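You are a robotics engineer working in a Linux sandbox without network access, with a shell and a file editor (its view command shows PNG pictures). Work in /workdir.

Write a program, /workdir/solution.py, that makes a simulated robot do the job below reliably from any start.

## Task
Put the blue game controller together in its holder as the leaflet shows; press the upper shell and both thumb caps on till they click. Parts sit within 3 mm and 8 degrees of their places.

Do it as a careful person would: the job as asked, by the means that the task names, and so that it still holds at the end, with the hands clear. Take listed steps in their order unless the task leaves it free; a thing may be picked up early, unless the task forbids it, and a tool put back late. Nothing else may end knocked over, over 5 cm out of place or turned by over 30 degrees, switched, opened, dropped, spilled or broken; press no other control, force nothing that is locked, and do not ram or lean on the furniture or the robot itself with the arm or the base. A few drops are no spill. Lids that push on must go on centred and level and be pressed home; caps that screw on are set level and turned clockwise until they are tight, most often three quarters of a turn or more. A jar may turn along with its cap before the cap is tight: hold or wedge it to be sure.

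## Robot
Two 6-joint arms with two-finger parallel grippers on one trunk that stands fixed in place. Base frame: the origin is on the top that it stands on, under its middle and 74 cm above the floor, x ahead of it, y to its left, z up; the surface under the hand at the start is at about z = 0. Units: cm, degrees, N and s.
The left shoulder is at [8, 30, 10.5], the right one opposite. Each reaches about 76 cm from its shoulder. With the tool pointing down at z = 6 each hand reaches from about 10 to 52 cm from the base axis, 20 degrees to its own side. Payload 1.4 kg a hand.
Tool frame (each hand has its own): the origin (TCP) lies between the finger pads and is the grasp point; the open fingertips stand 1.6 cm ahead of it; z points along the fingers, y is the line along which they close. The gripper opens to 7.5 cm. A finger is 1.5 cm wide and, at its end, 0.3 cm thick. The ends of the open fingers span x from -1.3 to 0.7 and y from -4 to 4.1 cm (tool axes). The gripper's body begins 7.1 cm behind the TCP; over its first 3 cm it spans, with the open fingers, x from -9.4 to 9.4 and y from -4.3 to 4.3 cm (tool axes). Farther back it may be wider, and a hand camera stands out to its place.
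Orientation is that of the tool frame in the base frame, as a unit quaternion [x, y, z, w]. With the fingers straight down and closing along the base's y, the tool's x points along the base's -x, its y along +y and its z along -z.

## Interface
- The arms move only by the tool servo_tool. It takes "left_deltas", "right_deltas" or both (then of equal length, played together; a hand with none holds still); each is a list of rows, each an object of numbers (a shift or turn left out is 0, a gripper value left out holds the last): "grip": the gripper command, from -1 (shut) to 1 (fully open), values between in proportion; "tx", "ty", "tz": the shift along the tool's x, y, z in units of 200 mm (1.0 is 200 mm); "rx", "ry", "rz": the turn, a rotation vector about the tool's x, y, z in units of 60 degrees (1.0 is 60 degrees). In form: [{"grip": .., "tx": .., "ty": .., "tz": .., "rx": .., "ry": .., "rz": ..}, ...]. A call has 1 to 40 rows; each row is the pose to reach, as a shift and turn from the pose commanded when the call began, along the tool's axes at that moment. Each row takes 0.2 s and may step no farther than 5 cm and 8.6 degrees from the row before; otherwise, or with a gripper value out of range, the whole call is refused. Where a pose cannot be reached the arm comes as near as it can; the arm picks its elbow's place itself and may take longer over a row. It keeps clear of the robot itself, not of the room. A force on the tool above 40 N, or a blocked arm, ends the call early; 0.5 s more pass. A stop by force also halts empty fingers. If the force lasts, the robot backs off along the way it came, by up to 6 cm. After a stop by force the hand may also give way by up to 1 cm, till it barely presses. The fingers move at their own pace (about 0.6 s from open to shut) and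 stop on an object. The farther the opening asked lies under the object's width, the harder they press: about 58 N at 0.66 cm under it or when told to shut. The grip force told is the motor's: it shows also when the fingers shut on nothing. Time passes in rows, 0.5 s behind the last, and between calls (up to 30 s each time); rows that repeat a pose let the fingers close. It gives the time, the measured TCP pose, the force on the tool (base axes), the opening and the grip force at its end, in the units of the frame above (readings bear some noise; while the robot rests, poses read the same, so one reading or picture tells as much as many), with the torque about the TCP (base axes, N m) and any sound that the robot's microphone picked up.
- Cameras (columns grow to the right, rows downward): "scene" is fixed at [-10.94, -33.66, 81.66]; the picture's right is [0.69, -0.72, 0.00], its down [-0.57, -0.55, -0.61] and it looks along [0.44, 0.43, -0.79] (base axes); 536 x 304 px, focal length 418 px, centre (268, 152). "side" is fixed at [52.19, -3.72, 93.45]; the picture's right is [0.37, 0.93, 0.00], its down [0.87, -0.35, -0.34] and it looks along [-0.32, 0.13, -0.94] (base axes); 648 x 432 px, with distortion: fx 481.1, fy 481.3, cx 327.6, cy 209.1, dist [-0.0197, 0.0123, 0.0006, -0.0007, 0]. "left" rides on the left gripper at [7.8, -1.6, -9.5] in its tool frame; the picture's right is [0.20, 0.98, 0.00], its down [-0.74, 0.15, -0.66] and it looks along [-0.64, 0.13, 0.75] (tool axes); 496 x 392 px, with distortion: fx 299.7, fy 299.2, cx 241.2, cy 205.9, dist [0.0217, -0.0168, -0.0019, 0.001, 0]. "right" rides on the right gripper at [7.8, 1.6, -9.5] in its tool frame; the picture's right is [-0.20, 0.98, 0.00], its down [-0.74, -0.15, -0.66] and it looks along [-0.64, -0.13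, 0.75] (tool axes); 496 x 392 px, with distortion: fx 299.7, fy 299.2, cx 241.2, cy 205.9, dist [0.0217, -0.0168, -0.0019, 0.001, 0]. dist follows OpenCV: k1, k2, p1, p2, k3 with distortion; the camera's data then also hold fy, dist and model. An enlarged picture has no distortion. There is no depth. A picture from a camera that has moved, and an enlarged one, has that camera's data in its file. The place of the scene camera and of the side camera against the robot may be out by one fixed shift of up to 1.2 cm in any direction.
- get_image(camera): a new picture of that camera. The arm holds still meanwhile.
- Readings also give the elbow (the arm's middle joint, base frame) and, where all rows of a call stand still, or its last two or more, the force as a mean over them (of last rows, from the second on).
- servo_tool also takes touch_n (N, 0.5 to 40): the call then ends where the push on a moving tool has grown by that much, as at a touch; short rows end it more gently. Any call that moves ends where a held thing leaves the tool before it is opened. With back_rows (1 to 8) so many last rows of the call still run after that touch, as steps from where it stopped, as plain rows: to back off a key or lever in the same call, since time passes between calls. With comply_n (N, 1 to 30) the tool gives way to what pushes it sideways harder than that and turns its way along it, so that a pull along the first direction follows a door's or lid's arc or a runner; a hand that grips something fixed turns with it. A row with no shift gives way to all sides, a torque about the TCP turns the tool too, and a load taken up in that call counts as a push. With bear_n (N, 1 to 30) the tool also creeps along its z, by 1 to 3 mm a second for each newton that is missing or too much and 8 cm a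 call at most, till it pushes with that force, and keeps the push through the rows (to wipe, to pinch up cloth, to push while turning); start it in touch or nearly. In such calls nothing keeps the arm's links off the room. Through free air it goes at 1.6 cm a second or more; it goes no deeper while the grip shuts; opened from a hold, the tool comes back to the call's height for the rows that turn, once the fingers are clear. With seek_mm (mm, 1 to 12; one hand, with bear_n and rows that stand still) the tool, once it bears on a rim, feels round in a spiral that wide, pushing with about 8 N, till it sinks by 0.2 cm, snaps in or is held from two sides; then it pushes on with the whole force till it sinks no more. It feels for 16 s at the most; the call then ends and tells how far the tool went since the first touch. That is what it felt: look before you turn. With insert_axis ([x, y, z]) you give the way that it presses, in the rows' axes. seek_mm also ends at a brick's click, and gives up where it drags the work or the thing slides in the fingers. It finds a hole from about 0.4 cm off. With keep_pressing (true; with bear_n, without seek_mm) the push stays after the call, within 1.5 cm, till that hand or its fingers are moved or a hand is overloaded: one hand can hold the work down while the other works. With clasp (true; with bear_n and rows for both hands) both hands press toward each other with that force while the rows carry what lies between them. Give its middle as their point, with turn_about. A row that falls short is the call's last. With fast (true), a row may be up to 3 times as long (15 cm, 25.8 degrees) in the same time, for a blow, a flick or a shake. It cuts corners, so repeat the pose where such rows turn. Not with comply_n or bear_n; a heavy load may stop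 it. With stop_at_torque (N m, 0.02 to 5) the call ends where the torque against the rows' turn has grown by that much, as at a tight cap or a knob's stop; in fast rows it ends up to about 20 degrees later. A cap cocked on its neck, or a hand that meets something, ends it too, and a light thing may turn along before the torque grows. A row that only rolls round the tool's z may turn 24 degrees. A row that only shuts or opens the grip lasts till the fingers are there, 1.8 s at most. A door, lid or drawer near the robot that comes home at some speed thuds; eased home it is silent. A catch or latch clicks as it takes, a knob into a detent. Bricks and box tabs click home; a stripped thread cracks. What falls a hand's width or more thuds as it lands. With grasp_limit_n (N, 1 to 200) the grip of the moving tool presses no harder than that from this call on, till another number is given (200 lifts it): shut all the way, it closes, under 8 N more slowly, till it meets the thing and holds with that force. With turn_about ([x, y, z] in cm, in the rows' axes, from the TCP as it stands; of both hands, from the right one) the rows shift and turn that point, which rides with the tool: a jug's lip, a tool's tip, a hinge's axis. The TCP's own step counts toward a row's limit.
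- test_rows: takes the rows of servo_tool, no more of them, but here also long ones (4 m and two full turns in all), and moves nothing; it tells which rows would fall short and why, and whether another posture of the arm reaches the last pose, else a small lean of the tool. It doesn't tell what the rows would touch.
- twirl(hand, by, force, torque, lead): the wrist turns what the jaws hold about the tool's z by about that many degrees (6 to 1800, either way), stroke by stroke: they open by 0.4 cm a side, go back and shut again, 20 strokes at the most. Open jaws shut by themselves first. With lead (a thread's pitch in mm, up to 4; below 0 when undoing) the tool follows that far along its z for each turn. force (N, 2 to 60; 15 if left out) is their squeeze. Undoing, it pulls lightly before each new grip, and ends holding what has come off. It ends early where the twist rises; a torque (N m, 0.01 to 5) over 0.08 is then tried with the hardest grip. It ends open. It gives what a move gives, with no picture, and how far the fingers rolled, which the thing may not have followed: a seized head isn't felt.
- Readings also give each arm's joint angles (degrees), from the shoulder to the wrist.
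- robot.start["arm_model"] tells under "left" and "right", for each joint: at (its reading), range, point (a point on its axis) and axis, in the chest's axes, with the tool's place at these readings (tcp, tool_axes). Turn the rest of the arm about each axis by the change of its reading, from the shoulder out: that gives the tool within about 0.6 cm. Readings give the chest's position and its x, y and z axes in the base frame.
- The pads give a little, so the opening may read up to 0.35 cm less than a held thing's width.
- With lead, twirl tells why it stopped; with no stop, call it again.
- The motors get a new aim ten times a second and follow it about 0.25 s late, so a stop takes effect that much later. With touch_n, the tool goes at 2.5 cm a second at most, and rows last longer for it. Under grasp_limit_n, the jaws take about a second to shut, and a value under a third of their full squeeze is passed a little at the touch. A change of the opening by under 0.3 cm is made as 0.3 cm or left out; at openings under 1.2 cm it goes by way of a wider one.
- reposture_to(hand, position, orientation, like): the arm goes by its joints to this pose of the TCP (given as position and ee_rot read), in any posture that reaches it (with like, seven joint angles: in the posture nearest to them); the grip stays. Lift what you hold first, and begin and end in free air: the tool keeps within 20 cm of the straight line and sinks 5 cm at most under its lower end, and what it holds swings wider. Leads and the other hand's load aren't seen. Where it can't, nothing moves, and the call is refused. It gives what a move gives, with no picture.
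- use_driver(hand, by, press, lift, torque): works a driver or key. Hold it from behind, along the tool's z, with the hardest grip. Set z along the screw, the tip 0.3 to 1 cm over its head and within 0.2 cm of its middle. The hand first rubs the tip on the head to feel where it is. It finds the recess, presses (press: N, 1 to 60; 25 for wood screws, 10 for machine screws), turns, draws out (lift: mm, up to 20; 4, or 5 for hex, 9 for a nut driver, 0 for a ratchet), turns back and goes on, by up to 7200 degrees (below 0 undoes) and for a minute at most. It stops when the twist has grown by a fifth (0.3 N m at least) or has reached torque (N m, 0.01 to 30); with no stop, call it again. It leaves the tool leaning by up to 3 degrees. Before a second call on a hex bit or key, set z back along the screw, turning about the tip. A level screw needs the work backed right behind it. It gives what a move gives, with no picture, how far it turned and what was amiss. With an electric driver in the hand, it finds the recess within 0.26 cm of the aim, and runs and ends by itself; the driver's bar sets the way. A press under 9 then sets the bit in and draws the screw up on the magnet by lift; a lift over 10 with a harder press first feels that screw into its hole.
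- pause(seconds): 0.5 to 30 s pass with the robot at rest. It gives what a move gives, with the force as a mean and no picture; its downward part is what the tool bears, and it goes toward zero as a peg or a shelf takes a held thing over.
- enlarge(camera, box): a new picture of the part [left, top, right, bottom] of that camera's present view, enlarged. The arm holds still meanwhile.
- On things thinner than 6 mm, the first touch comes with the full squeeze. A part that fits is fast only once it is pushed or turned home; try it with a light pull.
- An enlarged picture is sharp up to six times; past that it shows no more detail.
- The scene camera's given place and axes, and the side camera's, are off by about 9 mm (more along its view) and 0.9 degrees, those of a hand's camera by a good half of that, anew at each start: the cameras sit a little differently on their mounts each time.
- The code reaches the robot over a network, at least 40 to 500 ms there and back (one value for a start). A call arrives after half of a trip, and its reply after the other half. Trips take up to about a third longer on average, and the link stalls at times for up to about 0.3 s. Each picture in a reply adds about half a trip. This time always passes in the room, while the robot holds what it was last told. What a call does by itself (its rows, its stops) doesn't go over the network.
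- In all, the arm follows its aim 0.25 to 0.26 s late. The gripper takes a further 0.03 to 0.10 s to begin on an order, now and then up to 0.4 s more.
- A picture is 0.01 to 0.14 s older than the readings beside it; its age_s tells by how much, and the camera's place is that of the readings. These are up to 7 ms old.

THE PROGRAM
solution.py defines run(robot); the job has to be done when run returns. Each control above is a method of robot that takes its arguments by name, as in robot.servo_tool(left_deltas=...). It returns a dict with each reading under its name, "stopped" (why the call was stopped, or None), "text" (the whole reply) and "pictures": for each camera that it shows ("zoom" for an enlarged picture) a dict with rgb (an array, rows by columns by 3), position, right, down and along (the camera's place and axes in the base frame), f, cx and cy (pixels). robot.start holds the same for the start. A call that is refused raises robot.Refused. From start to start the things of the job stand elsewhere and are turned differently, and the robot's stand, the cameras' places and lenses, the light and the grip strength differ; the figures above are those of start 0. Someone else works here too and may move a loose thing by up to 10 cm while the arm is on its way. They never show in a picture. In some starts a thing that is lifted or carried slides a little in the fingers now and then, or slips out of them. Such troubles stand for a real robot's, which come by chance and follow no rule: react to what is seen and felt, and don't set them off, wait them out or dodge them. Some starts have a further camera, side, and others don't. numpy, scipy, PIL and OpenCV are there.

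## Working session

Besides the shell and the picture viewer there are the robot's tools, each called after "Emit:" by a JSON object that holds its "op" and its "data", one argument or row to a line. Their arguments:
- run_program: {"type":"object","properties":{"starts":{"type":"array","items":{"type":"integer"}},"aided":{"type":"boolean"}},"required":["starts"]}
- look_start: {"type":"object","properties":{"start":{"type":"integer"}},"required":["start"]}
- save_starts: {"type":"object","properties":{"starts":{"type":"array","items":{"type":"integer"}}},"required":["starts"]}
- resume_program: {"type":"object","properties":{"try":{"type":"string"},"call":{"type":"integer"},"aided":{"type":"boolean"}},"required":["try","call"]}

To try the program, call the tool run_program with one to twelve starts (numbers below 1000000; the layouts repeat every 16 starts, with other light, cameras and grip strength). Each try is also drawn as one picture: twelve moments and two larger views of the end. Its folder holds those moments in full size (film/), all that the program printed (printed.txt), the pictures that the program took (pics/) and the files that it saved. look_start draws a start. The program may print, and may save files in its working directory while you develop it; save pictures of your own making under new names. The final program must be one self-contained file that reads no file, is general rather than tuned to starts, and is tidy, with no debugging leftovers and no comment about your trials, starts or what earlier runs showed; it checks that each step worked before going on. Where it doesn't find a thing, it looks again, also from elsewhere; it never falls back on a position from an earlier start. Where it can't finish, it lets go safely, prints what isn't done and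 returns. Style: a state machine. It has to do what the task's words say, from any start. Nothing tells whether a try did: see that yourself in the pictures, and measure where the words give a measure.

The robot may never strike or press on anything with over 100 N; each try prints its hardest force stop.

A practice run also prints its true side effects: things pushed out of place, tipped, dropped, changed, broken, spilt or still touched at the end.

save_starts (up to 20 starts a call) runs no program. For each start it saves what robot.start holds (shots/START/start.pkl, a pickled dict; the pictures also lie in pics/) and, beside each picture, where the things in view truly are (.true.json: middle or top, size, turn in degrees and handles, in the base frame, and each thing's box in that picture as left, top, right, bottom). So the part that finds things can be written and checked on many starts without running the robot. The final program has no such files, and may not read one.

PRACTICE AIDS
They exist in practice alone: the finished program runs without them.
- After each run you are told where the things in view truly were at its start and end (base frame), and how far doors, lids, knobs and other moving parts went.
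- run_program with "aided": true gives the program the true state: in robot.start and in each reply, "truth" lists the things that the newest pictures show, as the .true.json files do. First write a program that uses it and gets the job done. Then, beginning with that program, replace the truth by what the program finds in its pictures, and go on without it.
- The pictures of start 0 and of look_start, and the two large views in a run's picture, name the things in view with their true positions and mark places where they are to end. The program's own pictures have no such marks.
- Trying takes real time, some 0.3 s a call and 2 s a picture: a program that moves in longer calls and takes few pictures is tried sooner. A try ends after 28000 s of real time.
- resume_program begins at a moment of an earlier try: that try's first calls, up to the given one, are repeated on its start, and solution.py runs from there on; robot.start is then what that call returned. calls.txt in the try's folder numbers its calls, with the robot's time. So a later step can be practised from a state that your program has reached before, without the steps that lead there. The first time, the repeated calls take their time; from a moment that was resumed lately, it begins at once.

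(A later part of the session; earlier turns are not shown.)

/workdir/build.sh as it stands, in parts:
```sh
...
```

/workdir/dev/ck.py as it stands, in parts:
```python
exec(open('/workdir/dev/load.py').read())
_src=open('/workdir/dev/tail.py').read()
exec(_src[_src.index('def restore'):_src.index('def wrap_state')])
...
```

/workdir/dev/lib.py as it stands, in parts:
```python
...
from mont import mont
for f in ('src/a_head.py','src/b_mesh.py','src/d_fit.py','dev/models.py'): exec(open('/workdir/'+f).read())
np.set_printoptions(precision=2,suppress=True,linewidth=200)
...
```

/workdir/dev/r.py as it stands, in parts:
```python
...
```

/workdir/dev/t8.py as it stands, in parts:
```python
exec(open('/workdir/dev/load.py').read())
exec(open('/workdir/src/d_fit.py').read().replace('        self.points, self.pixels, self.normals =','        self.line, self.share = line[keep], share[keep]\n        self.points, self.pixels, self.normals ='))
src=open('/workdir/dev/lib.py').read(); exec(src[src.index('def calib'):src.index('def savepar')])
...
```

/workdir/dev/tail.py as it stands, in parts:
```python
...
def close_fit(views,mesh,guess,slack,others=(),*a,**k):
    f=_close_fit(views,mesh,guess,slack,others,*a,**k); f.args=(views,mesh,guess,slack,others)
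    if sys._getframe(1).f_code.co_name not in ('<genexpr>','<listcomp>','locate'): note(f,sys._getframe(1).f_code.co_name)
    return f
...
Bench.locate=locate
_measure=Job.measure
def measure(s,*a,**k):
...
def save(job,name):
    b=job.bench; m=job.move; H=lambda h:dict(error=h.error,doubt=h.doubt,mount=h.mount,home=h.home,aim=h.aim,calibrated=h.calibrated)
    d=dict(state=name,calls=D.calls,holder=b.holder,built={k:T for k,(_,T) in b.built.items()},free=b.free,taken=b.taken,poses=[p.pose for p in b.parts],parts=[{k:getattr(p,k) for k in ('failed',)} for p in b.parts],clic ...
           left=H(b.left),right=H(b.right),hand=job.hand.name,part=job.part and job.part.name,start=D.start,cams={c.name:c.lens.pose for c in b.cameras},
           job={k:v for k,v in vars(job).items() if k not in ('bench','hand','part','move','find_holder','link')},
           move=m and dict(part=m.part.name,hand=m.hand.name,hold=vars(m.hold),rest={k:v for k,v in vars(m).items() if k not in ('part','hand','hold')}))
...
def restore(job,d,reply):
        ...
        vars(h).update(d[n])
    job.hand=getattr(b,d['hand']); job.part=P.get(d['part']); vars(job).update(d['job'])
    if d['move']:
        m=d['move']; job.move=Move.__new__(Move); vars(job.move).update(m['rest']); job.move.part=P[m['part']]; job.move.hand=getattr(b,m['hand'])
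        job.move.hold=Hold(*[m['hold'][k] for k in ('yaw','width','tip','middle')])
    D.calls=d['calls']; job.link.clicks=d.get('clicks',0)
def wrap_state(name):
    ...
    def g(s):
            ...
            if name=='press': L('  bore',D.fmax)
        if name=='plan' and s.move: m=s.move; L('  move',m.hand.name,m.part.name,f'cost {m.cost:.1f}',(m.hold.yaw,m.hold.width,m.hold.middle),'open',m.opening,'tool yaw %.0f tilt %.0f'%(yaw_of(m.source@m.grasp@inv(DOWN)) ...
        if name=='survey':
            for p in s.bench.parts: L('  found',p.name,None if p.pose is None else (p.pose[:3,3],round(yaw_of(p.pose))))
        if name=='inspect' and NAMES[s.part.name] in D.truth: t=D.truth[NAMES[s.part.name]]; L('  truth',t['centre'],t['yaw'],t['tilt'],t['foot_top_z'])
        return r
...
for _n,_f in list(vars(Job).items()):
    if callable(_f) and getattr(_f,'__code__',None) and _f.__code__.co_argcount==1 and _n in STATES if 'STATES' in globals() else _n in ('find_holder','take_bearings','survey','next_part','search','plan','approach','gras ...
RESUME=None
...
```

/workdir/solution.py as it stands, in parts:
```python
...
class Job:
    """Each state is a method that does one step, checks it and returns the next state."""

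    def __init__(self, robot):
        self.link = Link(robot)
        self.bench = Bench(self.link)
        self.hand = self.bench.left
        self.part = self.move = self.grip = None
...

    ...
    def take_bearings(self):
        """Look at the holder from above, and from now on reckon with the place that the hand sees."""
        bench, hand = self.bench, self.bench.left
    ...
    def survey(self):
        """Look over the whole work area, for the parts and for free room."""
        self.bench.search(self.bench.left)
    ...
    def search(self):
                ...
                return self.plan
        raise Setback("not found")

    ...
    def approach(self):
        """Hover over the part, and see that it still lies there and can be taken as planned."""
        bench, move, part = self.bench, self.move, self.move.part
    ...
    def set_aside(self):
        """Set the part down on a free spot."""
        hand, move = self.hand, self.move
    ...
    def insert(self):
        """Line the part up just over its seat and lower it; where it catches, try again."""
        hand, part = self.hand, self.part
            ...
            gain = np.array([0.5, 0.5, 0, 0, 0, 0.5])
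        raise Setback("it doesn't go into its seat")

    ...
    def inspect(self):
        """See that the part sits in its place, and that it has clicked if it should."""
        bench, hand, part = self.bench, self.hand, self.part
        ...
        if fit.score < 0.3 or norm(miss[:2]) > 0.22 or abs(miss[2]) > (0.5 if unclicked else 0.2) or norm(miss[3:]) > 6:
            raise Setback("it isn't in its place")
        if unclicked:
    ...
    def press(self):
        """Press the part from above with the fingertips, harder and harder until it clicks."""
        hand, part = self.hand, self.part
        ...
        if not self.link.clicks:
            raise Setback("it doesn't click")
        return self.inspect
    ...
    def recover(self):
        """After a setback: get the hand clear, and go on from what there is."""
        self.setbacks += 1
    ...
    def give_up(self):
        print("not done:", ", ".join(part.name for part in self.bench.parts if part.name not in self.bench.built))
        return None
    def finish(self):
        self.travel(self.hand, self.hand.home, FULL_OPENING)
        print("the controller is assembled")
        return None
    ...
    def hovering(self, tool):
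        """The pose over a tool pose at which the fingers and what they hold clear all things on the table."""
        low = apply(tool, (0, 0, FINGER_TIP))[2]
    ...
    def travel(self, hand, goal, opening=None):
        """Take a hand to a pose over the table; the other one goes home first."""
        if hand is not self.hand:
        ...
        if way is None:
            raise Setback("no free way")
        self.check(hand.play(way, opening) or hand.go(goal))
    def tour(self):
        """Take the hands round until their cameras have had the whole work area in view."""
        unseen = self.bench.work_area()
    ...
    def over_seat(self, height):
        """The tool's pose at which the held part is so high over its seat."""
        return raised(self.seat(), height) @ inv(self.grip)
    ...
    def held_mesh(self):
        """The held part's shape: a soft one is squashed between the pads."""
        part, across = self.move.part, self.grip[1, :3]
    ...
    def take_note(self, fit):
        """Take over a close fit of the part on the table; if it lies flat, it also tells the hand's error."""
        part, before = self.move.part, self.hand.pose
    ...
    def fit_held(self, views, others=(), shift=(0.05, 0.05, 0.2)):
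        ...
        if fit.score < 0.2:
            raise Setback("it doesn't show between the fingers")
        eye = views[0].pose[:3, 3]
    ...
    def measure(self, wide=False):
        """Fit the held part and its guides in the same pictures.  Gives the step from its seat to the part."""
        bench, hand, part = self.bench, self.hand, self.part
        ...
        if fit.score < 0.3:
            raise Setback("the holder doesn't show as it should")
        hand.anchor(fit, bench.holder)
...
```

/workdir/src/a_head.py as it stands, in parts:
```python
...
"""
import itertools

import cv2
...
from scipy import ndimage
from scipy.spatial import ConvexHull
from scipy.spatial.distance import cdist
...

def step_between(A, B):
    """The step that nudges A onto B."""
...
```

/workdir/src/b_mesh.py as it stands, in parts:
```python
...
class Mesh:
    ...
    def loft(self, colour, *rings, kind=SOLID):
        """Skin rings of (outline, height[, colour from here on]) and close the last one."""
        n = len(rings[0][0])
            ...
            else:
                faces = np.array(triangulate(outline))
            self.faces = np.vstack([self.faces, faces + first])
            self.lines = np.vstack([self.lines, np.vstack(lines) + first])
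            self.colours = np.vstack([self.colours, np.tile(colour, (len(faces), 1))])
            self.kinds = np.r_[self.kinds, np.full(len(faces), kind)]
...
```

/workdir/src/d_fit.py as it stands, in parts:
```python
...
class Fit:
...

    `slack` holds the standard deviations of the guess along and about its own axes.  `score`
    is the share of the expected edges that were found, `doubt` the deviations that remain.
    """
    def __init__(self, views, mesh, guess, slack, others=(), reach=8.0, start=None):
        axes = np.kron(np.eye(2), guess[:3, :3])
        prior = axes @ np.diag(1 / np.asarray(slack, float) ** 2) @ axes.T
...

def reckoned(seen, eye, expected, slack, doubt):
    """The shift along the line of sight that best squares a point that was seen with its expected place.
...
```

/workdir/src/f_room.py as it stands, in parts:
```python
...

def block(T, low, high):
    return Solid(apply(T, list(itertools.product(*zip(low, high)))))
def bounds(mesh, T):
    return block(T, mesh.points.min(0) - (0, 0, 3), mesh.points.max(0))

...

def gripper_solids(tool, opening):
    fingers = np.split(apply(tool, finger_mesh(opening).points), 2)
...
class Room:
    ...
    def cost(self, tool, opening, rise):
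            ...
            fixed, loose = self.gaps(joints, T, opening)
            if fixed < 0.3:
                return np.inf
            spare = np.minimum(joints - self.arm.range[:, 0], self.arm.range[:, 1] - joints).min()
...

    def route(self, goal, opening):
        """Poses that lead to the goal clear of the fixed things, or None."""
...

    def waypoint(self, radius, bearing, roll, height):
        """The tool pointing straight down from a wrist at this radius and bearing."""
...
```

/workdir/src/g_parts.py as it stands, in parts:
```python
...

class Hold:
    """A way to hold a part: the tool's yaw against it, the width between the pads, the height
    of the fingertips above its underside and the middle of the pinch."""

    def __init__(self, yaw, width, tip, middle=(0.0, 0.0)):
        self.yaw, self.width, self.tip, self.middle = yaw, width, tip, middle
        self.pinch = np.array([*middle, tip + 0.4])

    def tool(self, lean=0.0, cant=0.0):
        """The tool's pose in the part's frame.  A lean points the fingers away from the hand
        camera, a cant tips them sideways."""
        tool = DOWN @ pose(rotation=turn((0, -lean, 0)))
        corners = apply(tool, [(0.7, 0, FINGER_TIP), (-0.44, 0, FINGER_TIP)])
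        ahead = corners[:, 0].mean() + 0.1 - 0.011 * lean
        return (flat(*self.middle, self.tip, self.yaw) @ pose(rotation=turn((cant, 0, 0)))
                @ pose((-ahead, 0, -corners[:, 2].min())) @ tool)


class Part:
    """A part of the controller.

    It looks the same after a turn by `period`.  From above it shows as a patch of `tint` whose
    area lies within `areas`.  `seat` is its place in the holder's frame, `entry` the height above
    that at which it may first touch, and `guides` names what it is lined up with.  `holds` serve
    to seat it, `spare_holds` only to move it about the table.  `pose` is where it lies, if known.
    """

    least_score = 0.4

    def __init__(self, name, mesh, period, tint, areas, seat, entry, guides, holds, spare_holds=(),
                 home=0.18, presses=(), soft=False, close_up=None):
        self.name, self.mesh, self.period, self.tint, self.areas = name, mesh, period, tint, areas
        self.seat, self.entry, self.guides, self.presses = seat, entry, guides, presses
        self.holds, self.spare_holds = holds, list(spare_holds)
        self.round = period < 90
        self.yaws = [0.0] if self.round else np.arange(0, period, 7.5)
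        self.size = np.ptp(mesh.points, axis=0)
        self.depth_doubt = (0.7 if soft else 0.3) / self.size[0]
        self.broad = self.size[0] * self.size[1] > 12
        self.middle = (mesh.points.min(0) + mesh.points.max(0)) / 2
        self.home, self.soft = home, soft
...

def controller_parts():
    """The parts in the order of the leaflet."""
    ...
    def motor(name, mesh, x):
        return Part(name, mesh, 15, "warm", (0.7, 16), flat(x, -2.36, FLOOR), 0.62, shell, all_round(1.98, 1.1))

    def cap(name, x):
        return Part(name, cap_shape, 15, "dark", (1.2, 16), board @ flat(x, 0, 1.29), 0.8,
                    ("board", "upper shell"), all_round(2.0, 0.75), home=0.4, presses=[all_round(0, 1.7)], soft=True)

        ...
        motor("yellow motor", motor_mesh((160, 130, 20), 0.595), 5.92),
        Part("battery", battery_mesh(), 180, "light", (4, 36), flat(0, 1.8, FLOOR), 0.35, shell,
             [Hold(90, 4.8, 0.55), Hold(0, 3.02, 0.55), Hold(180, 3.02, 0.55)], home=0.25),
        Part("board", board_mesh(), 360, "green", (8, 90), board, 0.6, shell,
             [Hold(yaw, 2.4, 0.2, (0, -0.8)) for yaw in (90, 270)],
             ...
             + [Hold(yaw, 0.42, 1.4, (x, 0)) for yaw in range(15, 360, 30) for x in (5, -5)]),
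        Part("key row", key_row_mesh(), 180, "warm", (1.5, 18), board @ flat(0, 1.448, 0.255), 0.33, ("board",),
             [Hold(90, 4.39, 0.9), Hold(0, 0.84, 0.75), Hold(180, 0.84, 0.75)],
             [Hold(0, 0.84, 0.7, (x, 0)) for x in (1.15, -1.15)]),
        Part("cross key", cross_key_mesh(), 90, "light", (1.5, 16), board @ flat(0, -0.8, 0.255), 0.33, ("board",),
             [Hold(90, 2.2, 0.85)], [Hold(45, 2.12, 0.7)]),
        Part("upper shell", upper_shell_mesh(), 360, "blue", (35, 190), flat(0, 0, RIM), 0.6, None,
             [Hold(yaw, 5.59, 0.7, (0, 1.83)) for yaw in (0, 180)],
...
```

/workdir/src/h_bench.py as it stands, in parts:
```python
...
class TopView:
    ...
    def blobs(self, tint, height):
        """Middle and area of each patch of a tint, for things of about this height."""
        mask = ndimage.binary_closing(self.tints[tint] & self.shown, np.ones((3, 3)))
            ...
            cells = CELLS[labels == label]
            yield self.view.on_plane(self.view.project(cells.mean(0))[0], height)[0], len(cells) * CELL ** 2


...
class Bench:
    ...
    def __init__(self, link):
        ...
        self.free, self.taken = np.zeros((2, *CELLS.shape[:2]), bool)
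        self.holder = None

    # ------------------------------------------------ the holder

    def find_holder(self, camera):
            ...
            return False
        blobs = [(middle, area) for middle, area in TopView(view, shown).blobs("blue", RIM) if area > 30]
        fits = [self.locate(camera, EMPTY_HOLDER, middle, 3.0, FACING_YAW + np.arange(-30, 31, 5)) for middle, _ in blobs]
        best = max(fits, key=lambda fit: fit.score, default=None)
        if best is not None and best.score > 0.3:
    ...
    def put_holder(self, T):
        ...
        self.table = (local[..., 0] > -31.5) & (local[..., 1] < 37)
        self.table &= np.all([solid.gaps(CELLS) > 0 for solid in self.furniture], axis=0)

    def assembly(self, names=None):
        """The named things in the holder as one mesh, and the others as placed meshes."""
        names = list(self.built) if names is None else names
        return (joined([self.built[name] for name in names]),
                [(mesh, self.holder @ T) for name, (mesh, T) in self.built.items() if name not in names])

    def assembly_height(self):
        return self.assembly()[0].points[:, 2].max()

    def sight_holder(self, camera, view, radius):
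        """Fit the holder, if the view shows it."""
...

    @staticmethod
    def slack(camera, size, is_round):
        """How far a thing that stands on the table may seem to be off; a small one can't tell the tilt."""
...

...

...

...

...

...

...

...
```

```bash
cd /workdir; cp -r src /tmp/src_035
python3 - <<'EOF'
def sub(f,a,b):
    s=open(f).read(); assert s.count(a)==1,(f,a,s.count(a)); open(f,'w').write(s.replace(a,b,1))
A='src/a_head.py'; B='src/b_mesh.py'; Dd='src/d_fit.py'; E='src/e_arm.py'; F='src/f_room.py'; G='src/g_parts.py'
# ---- undersides
sub(B,'''        """Skin rings of (outline, height[, colour from here on]) and close the last one."""''','''        """Skin rings of (outline, height[, colour from here on]) and close both ends."""''')
sub(B,'''                faces = np.array(triangulate(outline))
''','''                faces = np.array(triangulate(outline))
            if k == 0 and len(rings) > 1:
                faces = np.vstack([faces, np.array(triangulate(outline))[:, ::-1]])
''')
sub(A,'''def step_between(A, B):''','''def angle_between(A, B):
    return norm(turn_vector(inv(A) @ B))


def step_between(A, B):''')
sub(Dd,'''    `slack` holds the standard deviations of the guess along and about its own axes.  `score`
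    is the share of the expected edges that were found, `doubt` the deviations that remain.''','''    `slack` holds the standard deviations of the guess along the base's axes and about its own.
    `score` is the share of the expected edges that were found, `doubt` the deviations that remain.''')
sub(Dd,'axes = np.kron(np.eye(2), guess[:3, :3])','axes = block_diag(np.eye(3), guess[:3, :3])')
sub(A,'from scipy.spatial import ConvexHull','from scipy.linalg import block_diag\nfrom scipy.spatial import ConvexHull')
sub(Dd,'''def reckoned(''','''def best_fit(view, mesh, guesses, radius, slack, others=(), tries=3):
    """The best fit from the likeliest of some guesses, each slid by up to a radius."""
    starts = [T for _, T in sweep(view, mesh, guesses, radius, others, tries)] or guesses[:1]
    return max((close_fit([view], mesh, T, slack, others) for T in starts), key=lambda fit: fit.score)


def backdrop(view, mesh, T):
    """A placed mesh that looks the same in a view, but lies so far off that it hides nothing."""
    eye = view.pose[:3, 3]
    return mesh, pose(-eye, 2 * np.eye(3)) @ T


def reckoned(''')
# ---- room
sub(F,'''def block(T, low, high):''','''class Relief:
    """A placed mesh as an obstacle that follows its shape as seen from above."""

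    STEP, CORNER, SHAPE = 0.2, np.array([-13.0, -10.0, 0.0]), np.array([131, 101, 36])

    def __init__(self, mesh, T):
        self.to_local = inv(T)
        self.heights = np.full(self.SHAPE[:2], -1.0, np.float32)
        faces = mesh.points[mesh.faces]
        for face in faces[np.argsort(faces[..., 2].max(1))]:
            cv2.fillConvexPoly(self.heights, self.index(face)[:, [1, 0]].copy(), face[:, 2].max())
        outside = self.STEP * np.arange(self.SHAPE[2]) > self.heights[..., None]
        self.distance = self.STEP * (ndimage.distance_transform_edt(outside) - ndimage.distance_transform_edt(~outside))

    def index(self, local):
        return np.clip(np.round((local - self.CORNER) / self.STEP), 0, self.SHAPE - 1).astype(np.int32)

    def gaps(self, points):
        return self.distance[tuple(self.index(apply(self.to_local, points)).T)]

    def height(self, point):
        """How high a thing rests that lies about a point."""
        around = self.index(apply(self.to_local, point) + np.c_[circle(0.8), np.zeros(20)])
        return max(float(np.median(self.heights[around[:, 0], around[:, 1]])), 0.0)


def block(T, low, high):''')
sub(F,'''    return block(T, mesh.points.min(0) - (0, 0, 3), mesh.points.max(0))''','''    """The box round a placed mesh, drawn down into the table."""
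    corners = apply(T, list(itertools.product(*zip(mesh.points.min(0), mesh.points.max(0)))))
    return Solid(np.vstack([corners, corners - (0, 0, 5)]))''')
sub(F,'''            if fixed < 0.3:
''','''            if fixed < 0.3 or lowest_tip(T, opening) < 0.1:
''')
sub(F,'''def gripper_solids(''','''def lowest_tip(tool, opening):
    return apply(tool, [(x, y * opening / 2, FINGER_TIP) for x in (0.7, -0.44) for y in (1, -1)])[:, 2].min()


def gripper_solids(''')
s=open(F).read()
a=s.index('    def route(self'); b=s.index('    def waypoint(')
s=s[:a]+'''    def detours(self, ends):
        """Lists of poses by way of which the hand may go between two (pose, joints) stops."""
        height = max(T[2, 3] for T, _ in ends)
        bearings = [self.arm.bearing(T) for T, _ in ends]
        rolls = [joints[-1] for _, joints in ends]
        yield []
        for radius in (34, 28, 40):
            first, last = (self.waypoint(radius, bearing, roll, height) for bearing, roll in zip(bearings, rolls))
            yield from ([first], [last], [first, last])
            for bearing in (np.mean(bearings), -20, -40):
                yield [self.waypoint(radius, bearing, 0, height)]
                yield [first, *(self.waypoint(radius, bearing, roll, height) for roll in rolls), last]
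        for distance, direction in itertools.product((5, 10), range(0, 360, 45)):
            first, last = (pose(turn((0, 0, direction))[:, 0] * distance) @ T for T, _ in ends)
            yield from ([first], [last], [first, last])

    def route(self, goal, opening):
        """Poses that lead to the goal clear of the fixed things, or None."""
        ends = [(self.hand.pose, self.hand.joints), (goal, self.arm.solve(goal, margin=0.0))]
        if ends[1][1] is None:
            return None
        wanted = min([1.8] + [self.gaps(joints, T, opening)[0] for T, joints in ends]) - 0.3
        best, widest = None, min(wanted - 0.3, 0.3)
        for detour in self.detours(ends):
            stops = [ends[0], *((T, self.arm.solve(T, margin=0.0)) for T in detour), ends[1]]
            if any(joints is None for _, joints in stops):
                continue
            way = [step for pair in zip(stops, stops[1:]) for step in self.leg(*pair)]
            gap = min(self.gaps(joints, T, opening)[0] for T, joints in way)
            if gap > widest:
                best, widest = [T for T, _ in way], gap
            if widest >= wanted:
                break
        return best

'''+s[b:]
open(F,'w').write(s)
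# ---- parts
s=open(G).read()
a=s.index('class Hold:'); b=s.index('def controller_parts')
s=s[:a]+'''class Hold:
    """A way to hold a part: the tool's yaw against it, the width between the pads, the height of
    the fingertips above its underside and the middle of the pinch.  For a part that has tipped
    over these refer to a `frame` other than its own."""

    def __init__(self, yaw, width, tip, middle=(0.0, 0.0), frame=np.eye(4)):
        self.yaw, self.width, self.tip, self.middle, self.frame = yaw, width, tip, middle, frame
        self.pinch = apply(frame, (*middle, tip + 0.4))

    def tool(self, lean=0.0, cant=0.0):
        """The tool's pose in the part's frame.  A lean points the fingers away from the hand
        camera, a cant tips them sideways."""
        tool = DOWN @ pose(rotation=turn((0, -lean, 0)))
        corners = apply(tool, [(0.7, 0, FINGER_TIP), (-0.44, 0, FINGER_TIP)])
        ahead = corners[:, 0].mean() + 0.1 - 0.011 * lean
        return (self.frame @ flat(*self.middle, self.tip, self.yaw) @ pose(rotation=turn((cant, 0, 0)))
                @ pose((-ahead, 0, -corners[:, 2].min())) @ tool)


class Part:
    """A part of the controller.

    It looks the same after a turn by `period`, and `tilts` are the angles at which it may lie
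    after a fall.  From above it shows as a patch of `tint` whose area lies within `areas`.
    `seat` is its place in the holder's frame, `entry` the height above that at which it may first
    touch, `home` the height under which it is in, and `guides` names what it is lined up with.
    `holds` serve to seat it, `spare_holds` only to move it about the table, and each list of
    `presses` to press it at one point till it clicks.  `pose` is where it lies, if known.
    """

    def __init__(self, name, mesh, period, tilts, tint, areas, seat, entry, guides, holds, spare_holds=(),
                 home=0.18, presses=(), soft=False, close_up=None):
        self.name, self.mesh, self.period, self.tint, self.areas = name, mesh, period, tint, areas
        self.seat, self.entry, self.home, self.guides = seat, entry, home, guides
        self.holds, self.spare_holds, self.presses = holds, list(spare_holds), presses
        self.size = np.ptp(mesh.points, axis=0)
        self.middle = (mesh.points.min(0) + mesh.points.max(0)) / 2
        self.outline = np.vstack([mesh.points[mesh.lines].mean(1), mesh.points])
        self.round, self.broad, self.soft = period < 90, self.size[0] * self.size[1] > 12, soft
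        self.depth_doubt = (0.7 if soft else 0.3) / self.size[0]
        self.focus, self.field = close_up or (self.middle, min(norm(self.size) + 2, 13))
        yaws = [0.0] if self.round else np.arange(0, period, 7.5)
        self.upright = [self.resting(turn((0, 0, yaw))) for yaw in yaws]
        self.tipped = [self.resting(turn((0, 0, yaw)) @ turn((tilt, 0, 0)))
                       for tilt in tilts for yaw in (yaws if tilt == 180 else np.arange(0, 360, 10))]
        self.pose, self.fallen, self.shifted = None, False, False
        self.failed_grasps, self.false_places = [], []
        self.setbacks = self.moves = self.pressings = 0

    def resting(self, rotation):
        """The pose at which the part, so turned, lies on the table with its middle over the origin."""
        T = pose(rotation=rotation) @ pose(-self.middle)
        return raised(T, -apply(T, self.mesh.points)[:, 2].min())

    def turned(self, T):
        """All the poses at which the part looks as it does at T."""
        return [T @ flat(yaw=yaw) for yaw in np.arange(0, 360, self.period)]

    def righting_holds(self):
        """Holds on the tipped part that pinch it along an axis about which it can be turned upright."""
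        T, holds = self.pose, []
        middle, points = apply(T, self.middle), apply(T, self.outline)
        if tilt_of(T) < 155:
            yaws = np.degrees(np.arctan2(T[1, 2], T[0, 2])) + np.array([0, 180])
        else:
            yaws = np.degrees(np.arctan2(T[1, 0], T[0, 0])) + np.arange(0, 360, 30 if self.round else 90)
        for yaw in yaws:
            frame = flat(*middle[:2], points[:, 2].min(), yaw)
            width = np.ptp(apply(inv(frame), points)[:, 1])
            if width < FULL_OPENING - 1:
                holds.append(Hold(0, width, max(middle[2] - frame[2, 3] - 0.5, 0.25), frame=inv(T) @ frame))
        return holds

    def misgiving(self, tool):
        """The extra cost of a tool pose that is like some at which the part couldn't be taken."""
        return sum(12 * np.exp(-norm(T[:3, 3] - tool[:3, 3]) ** 2 / 8 - (angle_between(T, tool) / 25) ** 2)
                   for T in self.failed_grasps)

    def least_score(self, T):
        """How good a fit has to be: the better, the more often the part was sought there in vain."""
        return 0.4 + 0.08 * sum(norm(apply(T, self.middle)[:2] - place[:2]) < 2.5 for place in self.false_places)


'''+s[b:]
for x,y in (('Part(name, mesh, 15, "warm"','Part(name, mesh, 15, (90, 180), "warm"'),('cap_shape, 15, "dark"','cap_shape, 15, (68, 90, 180), "dark"'),
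 ('battery_mesh(), 180, "light"','battery_mesh(), 180, (90, 180), "light"'),('board_mesh(), 360, "green"','board_mesh(), 360, (), "green"'),
 ('key_row_mesh(), 180, "warm"','key_row_mesh(), 180, (90,), "warm"'),('cross_key_mesh(), 90, "light"','cross_key_mesh(), 90, (98, 180), "light"'),
 ('upper_shell_mesh(), 360, "blue"','upper_shell_mesh(), 360, (), "blue"')):
    assert x in s; s=s.replace(x,y)
open(G,'w').write(s)
EOF
```

```text
(no output)
```

```bash
cd /workdir; python3 - <<'EOF'
def sub(f,a,b):
    s=open(f).read(); assert s.count(a)==1,(f,a,s.count(a)); open(f,'w').write(s.replace(a,b,1))
G='src/g_parts.py'; H='src/h_bench.py'
sub(G,'''        self.tipped = [self.resting(turn((0, 0, yaw)) @ turn((tilt, 0, 0)))
                       for tilt in tilts for yaw in (yaws if tilt == 180 else np.arange(0, 360, 10))]
''','''        self.tipped = [self.resting(turn((0, 0, yaw)) @ turn((tilt, 0, 0)) @ turn((0, 0, spin)))
                       for tilt in tilts for yaw in (yaws if tilt == 180 else np.arange(0, 360, 10))
                       for spin in ((0, 45) if period == 90 and tilt != 180 else (0,))]
''')
sub(H,'''        """Middle and area of each patch of a tint, for things of about this height."""''','''        """Middle, area and length of each patch of a tint, for things of about this height."""''')
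sub(H,'''            yield self.view.on_plane(self.view.project(cells.mean(0))[0], height)[0], len(cells) * CELL ** 2
''','''            middle = self.view.on_plane(self.view.project(cells.mean(0))[0], height)[0]
            yield middle, len(cells) * CELL ** 2, 2 * np.linalg.norm(cells - cells.mean(0), axis=1).max()
''')
sub(H,'''        self.holder = None

''','''        self.holder = self.relief = self.furniture = self.table = None

''')
sub(H,'''        blobs = [(middle, area) for middle, area in TopView(view, shown).blobs("blue", RIM) if area > 30]
        fits = [self.locate(camera, EMPTY_HOLDER, middle, 3.0, FACING_YAW + np.arange(-30, 31, 5)) for middle, _ in blobs]
''','''        fits = [best_fit(camera.look(middle, 28), EMPTY_HOLDER, [flat(*middle[:2], 0, FACING_YAW + yaw) for yaw in range(-30, 31, 5)],
                         3.0, (1, 1, *camera.doubt, 6), camera.in_front())
                for middle, area, _ in TopView(view, shown).blobs("blue", RIM) if area > 30]
''')
sub(H,'''        self.table &= np.all([solid.gaps(CELLS) > 0 for solid in self.furniture], axis=0)
''','''        self.table &= np.all([solid.gaps(CELLS) > 0 for solid in self.furniture], axis=0)
        self.relief = Relief(self.assembly()[0], T)

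    def set_built(self, part, built):
        self.built.pop(part.name, None)
        if built:
            self.built[part.name] = (part.mesh, part.seat)
        self.relief, part.pose = Relief(self.assembly()[0], self.holder), None

    def over_holder(self, point, margin=0.0):
        return bounds(PLATE, self.holder).gaps(np.r_[point[:2], -2.0]) < margin
''')
s=open(H).read()
a=s.index('    @staticmethod\n    def slack('); b=s.index('    def lying(self')
s=s[:a]+'''    def surroundings(self, camera, view, point):
        """The placed meshes that a view may show round a part at a point."""
        return camera.in_front() + [backdrop(view, self.assembly()[0], self.holder)] * int(self.over_holder(point, 2.0))

    def lies_flat(self, part, T):
        return tilt_of(T) < 5.5 and (T[2, 3] < 0.75 or not part.broad) and not self.over_holder(apply(T, part.middle))

    @staticmethod
    def slack(camera, part, tilt=None):
        """How far a part may seem to be off.  A small one that stands on the table can't tell the hand's tilt."""
        spin = 0.01 if part.round else 6
        if tilt is not None:
            return 1, 1, 0.1 * tilt, tilt, tilt, spin
        return 1, 1, camera.doubt[0], *(camera.doubt[1:] if part.broad else (0.1, 0.1)), spin

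    def locate(self, camera, view, part, near, radius):
        """Fit a part within a radius of a point: upright, or else leaning on something or tipped over."""
        others, place = self.surroundings(camera, view, near), flat(*near[:2], self.relief.height(near))
        upright = best_fit(view, part.mesh, [place @ T for T in part.upright], radius, self.slack(camera, part), others)
        on_table = not self.over_holder(near)
        if on_table and (upright.score > 0.62 or not (part.broad or part.fallen)):
            return upright
        middle = apply(upright.pose, part.middle)
        guesses = [flat(*middle[:2], place[2, 3]) @ part.resting(upright.pose[:3, :3] @ turn((x, y, 0)))
                   for x, y in itertools.product((-14, 0, 14), repeat=2)]
        fits = [best_fit(view, part.mesh, guesses, 1.0, self.slack(camera, part, 8), others)]
        if part.fallen and part.tipped:
            fits.append(best_fit(view, part.mesh, [place @ T for T in part.tipped], radius, self.slack(camera, part, 8), others, 5))
        askew = max(fits, key=lambda fit: fit.score)
        better = askew.score > upright.score + 0.06 * on_table and not self.lies_flat(part, askew.pose)
        return askew if better else upright

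    def missing(self):
        """The parts that aren't known to lie anywhere; of two that look alike only the first."""
        loose = [part for part in self.parts if part.name not in self.built]
        return [part for k, part in enumerate(loose)
                if part.pose is None and all(part.mesh is not other.mesh for other in loose[:k])]

    def lose(self, part):
        """Note that a part may now lie anywhere and anyhow."""
        part.pose = None
        for other in self.parts:
            other.fallen |= other.mesh is part.mesh

    def search(self, camera):
        """Look for the missing parts on the table in a camera's view."""
        view = camera.look()
        holder = self.sight_holder(camera, view, 5.0)
        if holder is not None:
            camera.anchor(holder, self.holder)
            view.pose = self.holder @ inv(holder.pose) @ view.pose
        shown = in_sight(view, CELLS, self.blinds(camera) + [bounds(PLATE, self.holder)], 66) & self.table
        if shown.sum() < 200:
            return
        top = TopView(view, shown)
        for tint in top.tints:
            for middle, area, length in top.blobs(tint, 1.0):
                parts = [part for part in self.missing() if part.tint == tint and length < 25
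                         and 1 / (1 + part.fallen) <= area / part.areas[0] and area / part.areas[1] <= 1 + part.fallen]
                known = [apply(part.pose, part.middle) for part in self.lying() if part.tint == tint]
                if parts and all(norm(point[:2] - middle[:2]) > 2.0 for point in known):
                    size = max(norm(part.size) for part in parts)
                    self.identify(camera, parts, middle, 1.0 + max(size / 8, (length - size) / 2))
        self.chart(camera, view)

    def search_holder(self, camera, part, first):
        """Look over the holder bit by bit for a part that has fallen on it, beginning near a point."""
        span = 4.0 if part.broad else 2.5
        spots = apply(self.holder, [(x, y, 1.5) for x in np.linspace(span - 10, 10 - span, round(10 / span))
                                    for y in np.linspace(span - 6.5, 6.5 - span, round(6.5 / span))])
        best = 0.0
        for spot in sorted(spots, key=lambda spot: norm(spot - first)):
            fit = self.locate(camera, camera.look(spot, norm(part.size) + 2 * span), part, spot, span)
            if fit.score > max(best, part.least_score(fit.pose) + 0.05) and not self.is_built(part, fit.pose):
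                best, part.pose = fit.score, fit.pose
            if best > 0.6:
                break

    def is_built(self, part, T):
        """Whether what has been taken for a part is really a like one in its seat."""
        return any(other.name in self.built and other.tint == part.tint
                   and norm((apply(self.holder @ other.seat, other.middle) - apply(T, part.middle))[:2]) < 1.2
                   for other in self.parts)

    def identify(self, camera, parts, middle, radius):
        """Take a closer look at a blob that may be one of some parts."""
        view = camera.look(middle, max(norm(part.size) for part in parts) + 2 * radius)
        rivals = [part for part in self.parts if part.tint == parts[0].tint and part.name not in self.built
                  and (part in parts or norm(part.size - parts[0].size) < 0.1 and part.mesh is not parts[0].mesh)]
        fit, part = max(((self.locate(camera, view, part, middle, radius), part) for part in rivals), key=lambda pair: pair[0].score)
        if part in parts and fit.score > part.least_score(fit.pose):
            part.pose = flat(*fit.pose[:2, 3], 0, yaw_of(fit.pose)) if self.lies_flat(part, fit.pose) else fit.pose

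    def lying_on(self, part):
        """A part that lies on top of this one, if any."""
        points = apply(part.pose, part.outline)
        return next((other for other in self.lying(part)
                     if apply(other.pose, other.outline)[:, 2].mean() > points[:, 2].mean() + 0.5
                     and (bounds(other.mesh, other.pose).gaps(points) < -0.4).mean() > 0.08), None)

'''+s[b:]
a=s.index('    def things(self'); b=s.index('    def viewpoint(self')
s=s[:a]+'''    def things(self, but=None):
        """Solids round the holder and the parts."""
        return ([bounds(PLATE, self.holder), bounds(self.assembly(list(self.built)[1:])[0], self.holder)]
                + [bounds(part.mesh, part.pose) for part in self.lying(but)])

    def chart(self, camera, view, held=()):
        """Note which cells a hand's view shows bare and which taken by things that aren't known."""
        shown = in_sight(view, CELLS, self.blinds(camera) + self.things() + list(held), 58) & self.table
        if isinstance(camera, Hand) and shown.sum() > 200:
            bare = ndimage.binary_closing(TopView(view, shown).bare | ~shown, border_value=1)
            self.free[shown], self.taken[shown] = bare[shown], ~bare[shown]

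    def covered_by(self, part):
        return np.zeros_like(self.free) if part.pose is None else bounds(part.mesh, part.pose).gaps(CELLS) < 1.2

    def room(self, hand, part=None):
        """The obstacles for a hand: the fixed ones, and the loose ones too if it is to handle a part."""
        loose = []
        if part is not None:
            loose = self.things(part)[2:] + [self.relief, Clutter(self.taken & ~self.covered_by(part) | ~self.table)]
        return Room(hand, self.right if hand is self.left else self.left, self.furniture, loose)

    def elbow_room(self, part, own_place):
        """For each cell, the distance to the nearest one on which the part can't be set down."""
        free = np.where(self.covered_by(part), own_place, self.free) & self.table
        free &= np.all([thing.gaps(CELLS) > 0 for thing in self.things(part)], axis=0)
        return ndimage.distance_transform_edt(ndimage.binary_closing(free)) * CELL

'''+s[b:]
s=s.replace('self.room(hand, loose=False)','self.room(hand)')
open(H,'w').write(s)
EOF
cat > src/i_plan.py <<'EOF'
# ---------------------------------------------------------------- planning a move

HOVER, RAKE_WAY = 5.5, 9.0
LEANS = (0, 15, -15, 27, -30, 36, 43)


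class Move:
    """One handling of a part that lies at `source`.  `grasp` is the tool's pose in the part's frame.

    The part goes to its seat, unless it has a `spot` on the table to be set down at, turned as in
    `rest`, or is only raked along the table by `pull`.
    """

    def __init__(self, cost, hand, part, hold, grasp, source, opening):
        self.cost, self.hand, self.part, self.hold = cost, hand, part, hold
        self.grasp, self.source, self.opening = grasp, source, opening
        self.rest, self.spot, self.pull = part.upright[0], None, None

    def at_hand(self):
        """Whether the hand already stands over the part as this move needs it."""
        offset = inv(self.source @ self.grasp) @ self.hand.pose
        return norm(offset[:2, 3]) < 3.5 and angle_between(np.eye(4), offset) < 20


class Planner:
    """Chooses how to bring a part to its seat: at once, or by way of a free spot on the table."""

    def __init__(self, bench, part):
        self.bench, self.part = bench, part
        self.rooms = {hand: bench.room(hand, part) for hand in (bench.left, bench.right)}
        free = bench.room(bench.left)
        self.seating = {hold: free.cost(bench.holder @ part.seat @ hold.tool(), hold.width + 1, 2.0)
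                        for hold in part.holds}

    def priced(self, move):
        tool = move.source @ move.grasp
        move.cost += self.rooms[move.hand].cost(tool, move.opening, HOVER) + self.part.misgiving(tool)
        move.cost -= 2.5 * move.at_hand()
        return move

    def picks(self, hand, sources, hold, lean=0.0, cant=0.0, extra=0.0):
        """The feasible moves that take the part from some poses with a given hold."""
        grasp, moves = hold.tool(lean, cant), []
        for T in sources:
            for slack, risk in ((1.6, 0.0), (0.9, 3.0)):
                opening = min(max(hold.width, 0.8) + slack, FULL_OPENING)
                moves.append(self.priced(Move(extra + risk, hand, self.part, hold, grasp, T, opening)))
                if moves[-1].cost < extra + 3:
                    break
        return [move for move in moves if move.cost < np.inf]

    def direct(self, source):
        """The best move from a pose to the seat, or None."""
        holds = [hold for hold in self.part.holds if self.seating[hold] < np.inf]
        if self.part.round:
            holds = sorted(holds, key=self.seating.get)[:1]
        sources = self.part.turned(source)
        moves = [move for hold in holds for move in self.picks(self.bench.left, sources, hold, extra=self.seating[hold])]
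        return min(moves, key=lambda move: move.cost, default=None)

    def liftings(self):
        """Moves that lift the part as it is."""
        part, moves = self.part, []
        holds = part.holds[:1] if part.round else part.holds + part.spare_holds
        for lean, cant in itertools.chain(zip(LEANS, itertools.repeat(0)), itertools.product((15, -15, 32), (14, -14))):
            awkward = (lean / 18) ** 2 + abs(cant) / 3
            if sum(move.cost < awkward for move in moves) > 1:
                continue
            for hand, hold in itertools.product(self.rooms, holds):
                if not cant or hold.width < 2.3 and not part.broad:
                    offside = norm(hold.middle) / 4 * (hold not in part.holds) + (hold.width < 0.6)
                    moves += self.picks(hand, part.turned(part.pose), hold, lean, cant, awkward + offside)
        return moves

    def rightings(self):
        """Moves that take the tipped part leaning one way, and set it down leaning the other."""
        part, moves = self.part, []
        for hold, lean in itertools.product(part.righting_holds(), LEANS):
            grasp = hold.tool(lean)
            ways = [DOWN @ pose(rotation=turn((0, -other, 0))) @ inv(grasp) for other in range(-30, 44)]
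            rest = part.resting(min(ways, key=tilt_of)[:3, :3])
            rest = raised(rest, max(0.25 - lowest_tip(rest @ grasp, 0), 0))
            extra = max(tilt_of(rest) - 12, 0) / 1.5 + 20 * (tilt_of(rest) > tilt_of(part.pose) - 30) + (lean / 30) ** 2
            for hand in self.rooms:
                for move in self.picks(hand, [part.pose], hold, lean, extra=extra):
                    move.rest = rest
                    moves.append(move)
        return moves

    def rakings(self):
        """Moves that reach behind the part and draw it away from the furniture."""
        bench, part, moves = self.bench, self.part, []
        elbow_room = bench.elbow_room(part, True)

        def crowding(T):
            return sum(max(12 - solid.gaps(apply(T, part.middle)), 0) ** 2 for solid in bench.furniture) / 10

        for hand, yaw, lean in itertools.product(self.rooms, range(0, 360, 15), (15, 27, 36)):
            behind = turn((0, 0, yaw))[:, 0]
            reach = (part.outline @ behind).max() + 1.2 + part.size[2] * np.tan(np.radians(lean))
            hold, pull = Hold(yaw, 2.0, 0.35, reach * behind[:2]), -RAKE_WAY * part.pose[:3, :3] @ behind
            end = pose(pull) @ part.pose
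            way = [apply(pose(share * pull) @ part.pose, part.outline) for share in (0.5, 0.75, 1.0)]
            if crowding(end) < crowding(part.pose) - 2 and at_cells(elbow_room, np.vstack(way)).min() > 0:
                cost = 5 + crowding(end) + abs(wrap(yaw, 90)) / 15 + self.rooms[hand].cost(end @ hold.tool(lean), 2.0, HOVER)
                moves.append(self.priced(Move(cost, hand, part, hold, hold.tool(lean), part.pose, 2.0)))
                moves[-1].pull = pull
        return [move for move in moves if move.cost < np.inf]

    def spots(self, move, elbow_room):
        """Free places on the table as (awkwardness, x, y), the best first."""
        cells, room = CELLS[::5, ::5], elbow_room[::5, ::5]
        reach = [np.linalg.norm(cells[..., :2] - arm.base, axis=-1) for arm in (move.hand.arm, self.bench.left.arm)]
        way = sum(np.linalg.norm(cells - T[:3, 3], axis=-1) for T in (move.source, self.bench.holder))
        cost = sum(((distance - 30) / 14) ** 2 for distance in reach) + way / 30
        cost += np.maximum(self.part.size[0] / 2 + 3 - room, 0) / 2
        fits = room > self.part.size[1] / 3 + 0.8
        return sorted(zip(cost[fits], *cells[fits].T[:2]))[:60]

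    def relay(self, moves, own_place=False):
        """Give one of the moves a free spot, if possible one from which the part goes straight to its seat."""
        part, best, least = self.part, None, np.inf
        elbow_room = self.bench.elbow_room(part, own_place)
        for awkward, x, y in self.spots(moves[0], elbow_room):
            for place in (flat(x, y, 0, yaw) for yaw in range(0, 360, 30)):
                room = at_cells(elbow_room, apply(place @ moves[0].rest, part.outline)).min()
                base = awkward + max(2.5 - room, 0) ** 2 * 2
                if room < 0.8 or base + moves[0].cost > least - 0.5:
                    continue
                cost, k = min((base + move.cost + self.rooms[move.hand].cost(place @ move.rest @ move.grasp, move.opening, HOVER), k)
                              for k, move in enumerate(moves[:4]))
                if cost < least:
                    onward = self.direct(place @ part.resting(turn((0, 0, yaw_of(moves[k].rest)))))
                    cost += 30 + 2 * self.bench.left.arm.distance(place) if onward is None else onward.cost
                    if cost < least:
                        best, least, spot = moves[k], cost, place @ moves[k].rest
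        if best is not None:
            best.spot = spot
        return best

    def choose(self, to_seat):
        """The next move; one that only sets the part down elsewhere, unless it may go `to_seat`."""
        part, tipped = self.part, tilt_of(self.part.pose) > 40
        direct = self.direct(part.pose) if to_seat and not tipped else None
        if direct is not None and direct.cost < 4:
            return direct
        moves = sorted(self.rightings() if tipped else self.liftings(), key=lambda move: move.cost)
        least = moves[0].cost if moves else np.inf
        if direct is not None and direct.cost < least + 5:
            return direct
        flat_on_table = self.bench.lies_flat(part, part.pose)
        if least > 10 and part.broad and flat_on_table:
            rake = min(self.rakings(), key=lambda move: move.cost, default=None)
            if rake is not None and rake.cost < least:
                return rake
        return (self.relay(moves, to_seat and flat_on_table) if moves else None) or direct


EOF
cat > src/j_job.py <<'EOF'
# ---------------------------------------------------------------- the state machine

class Job:
    """Each state is a method that does one step, checks it and returns the next state.

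    `part` is the next one to be built in, `cover` one that has to make way first, and `grip` the
    pose of the held part in the tool's frame.  `unsettled` tells that something has gone wrong
    at the holder, so that what is built has to be looked over.
    """

    def __init__(self, robot):
        self.link = Link(robot)
        self.bench = Bench(self.link)
        self.hand, self.part = self.bench.left, self.bench.parts[0]
        self.cover = self.move = self.grip = None
        self.placed = self.unsettled = False

    def run(self):
        state = self.find_holder
        while state is not None:
            try:
                state = state()
            except Setback as setback:
                print(f"{self.part.name}: {setback}")
                self.part.setbacks += 1
                state = self.recover if self.part.setbacks <= 12 else self.give_up

    # ------------------------------------------------ states: finding things

    def find_holder(self):
        bench = self.bench
        for hand in (bench.left, bench.right):
            hand.calibrate()
        for _ in range(3):
            if any(bench.find_holder(camera) for camera in (*bench.cameras, bench.left, bench.right)):
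                return self.take_bearings
            for hand in (bench.left, bench.right):
                hand.go(raised(hand.pose, 6))
        print("the holder isn't in sight")
        return self.give_up

    def take_bearings(self):
        """Look at the holder from above, and from now on reckon with the place that the hand sees."""
        bench, hand = self.bench, self.bench.left
        if not any(self.overlook_holder(yaw) for yaw in (0, -40, 40)):
            print("the hand camera doesn't show the holder")
            return self.give_up
        bench.put_holder(flat(*(hand.read - hand.pose)[:2, 3]) @ bench.holder)
        hand.error[:2] = 0
        return self.survey

    def survey(self):
        """Look over the whole work area, for the parts and for free room."""
        self.bench.search(self.bench.left)
        for count, hand in enumerate(self.tour(), 1):
            self.bench.search(hand)
            if count >= 3 and not self.bench.missing():
                break
        return self.next_part

    def next_part(self):
        part = next((part for part in self.bench.parts if part.name not in self.bench.built), None)
        if part is None:
            return self.finish
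        self.part, self.placed, self.link.clicks = part, False, 0
        return self.plan

    def search(self):
        """Look for the part again; if it doesn't show, clear away what may cover it."""
        bench, part = self.bench, self.part
        for _ in self.looks_around():
            if part.pose is not None:
                return self.plan
        covers = [other for other in bench.lying() if other.broad and not other.shifted]
        self.cover = max(covers, key=lambda other: (other.pose[2, 3], -other.size[0]), default=None)
        if self.cover is None:
            part.setbacks += 3
            bench.lose(part)
            raise Setback("not found")
        return self.plan

    def review(self):
        """See that the parts which are built in still sit in their places."""
        bench, hand = self.bench, self.bench.left
        hidden = ("battery",) if "board" in bench.built else ()
        parts = [] if "upper shell" in bench.built else bench.parts
        for part in [part for part in parts if part.name in bench.built and part.name not in hidden]:
            bench.set_built(part, False)
            self.travel(hand, self.hovering(self.easiest(part, part.holds)[1]), FULL_OPENING)
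            if self.sits(part):
                bench.set_built(part, True)
            else:
                print(f"{part.name}: knocked out of its place")
                bench.lose(part)
        self.unsettled = False
        return self.next_part

    # ------------------------------------------------ states: fetching a part

    def plan(self):
        if self.cover is None or self.cover.pose is None:
            if self.part.pose is None:
                return self.search
            self.cover = self.bench.lying_on(self.part)
        part = self.cover or self.part
        if self.unsettled and not self.bench.over_holder(apply(part.pose, part.middle)):
            return self.review
        self.choose_move(part)
        return self.approach

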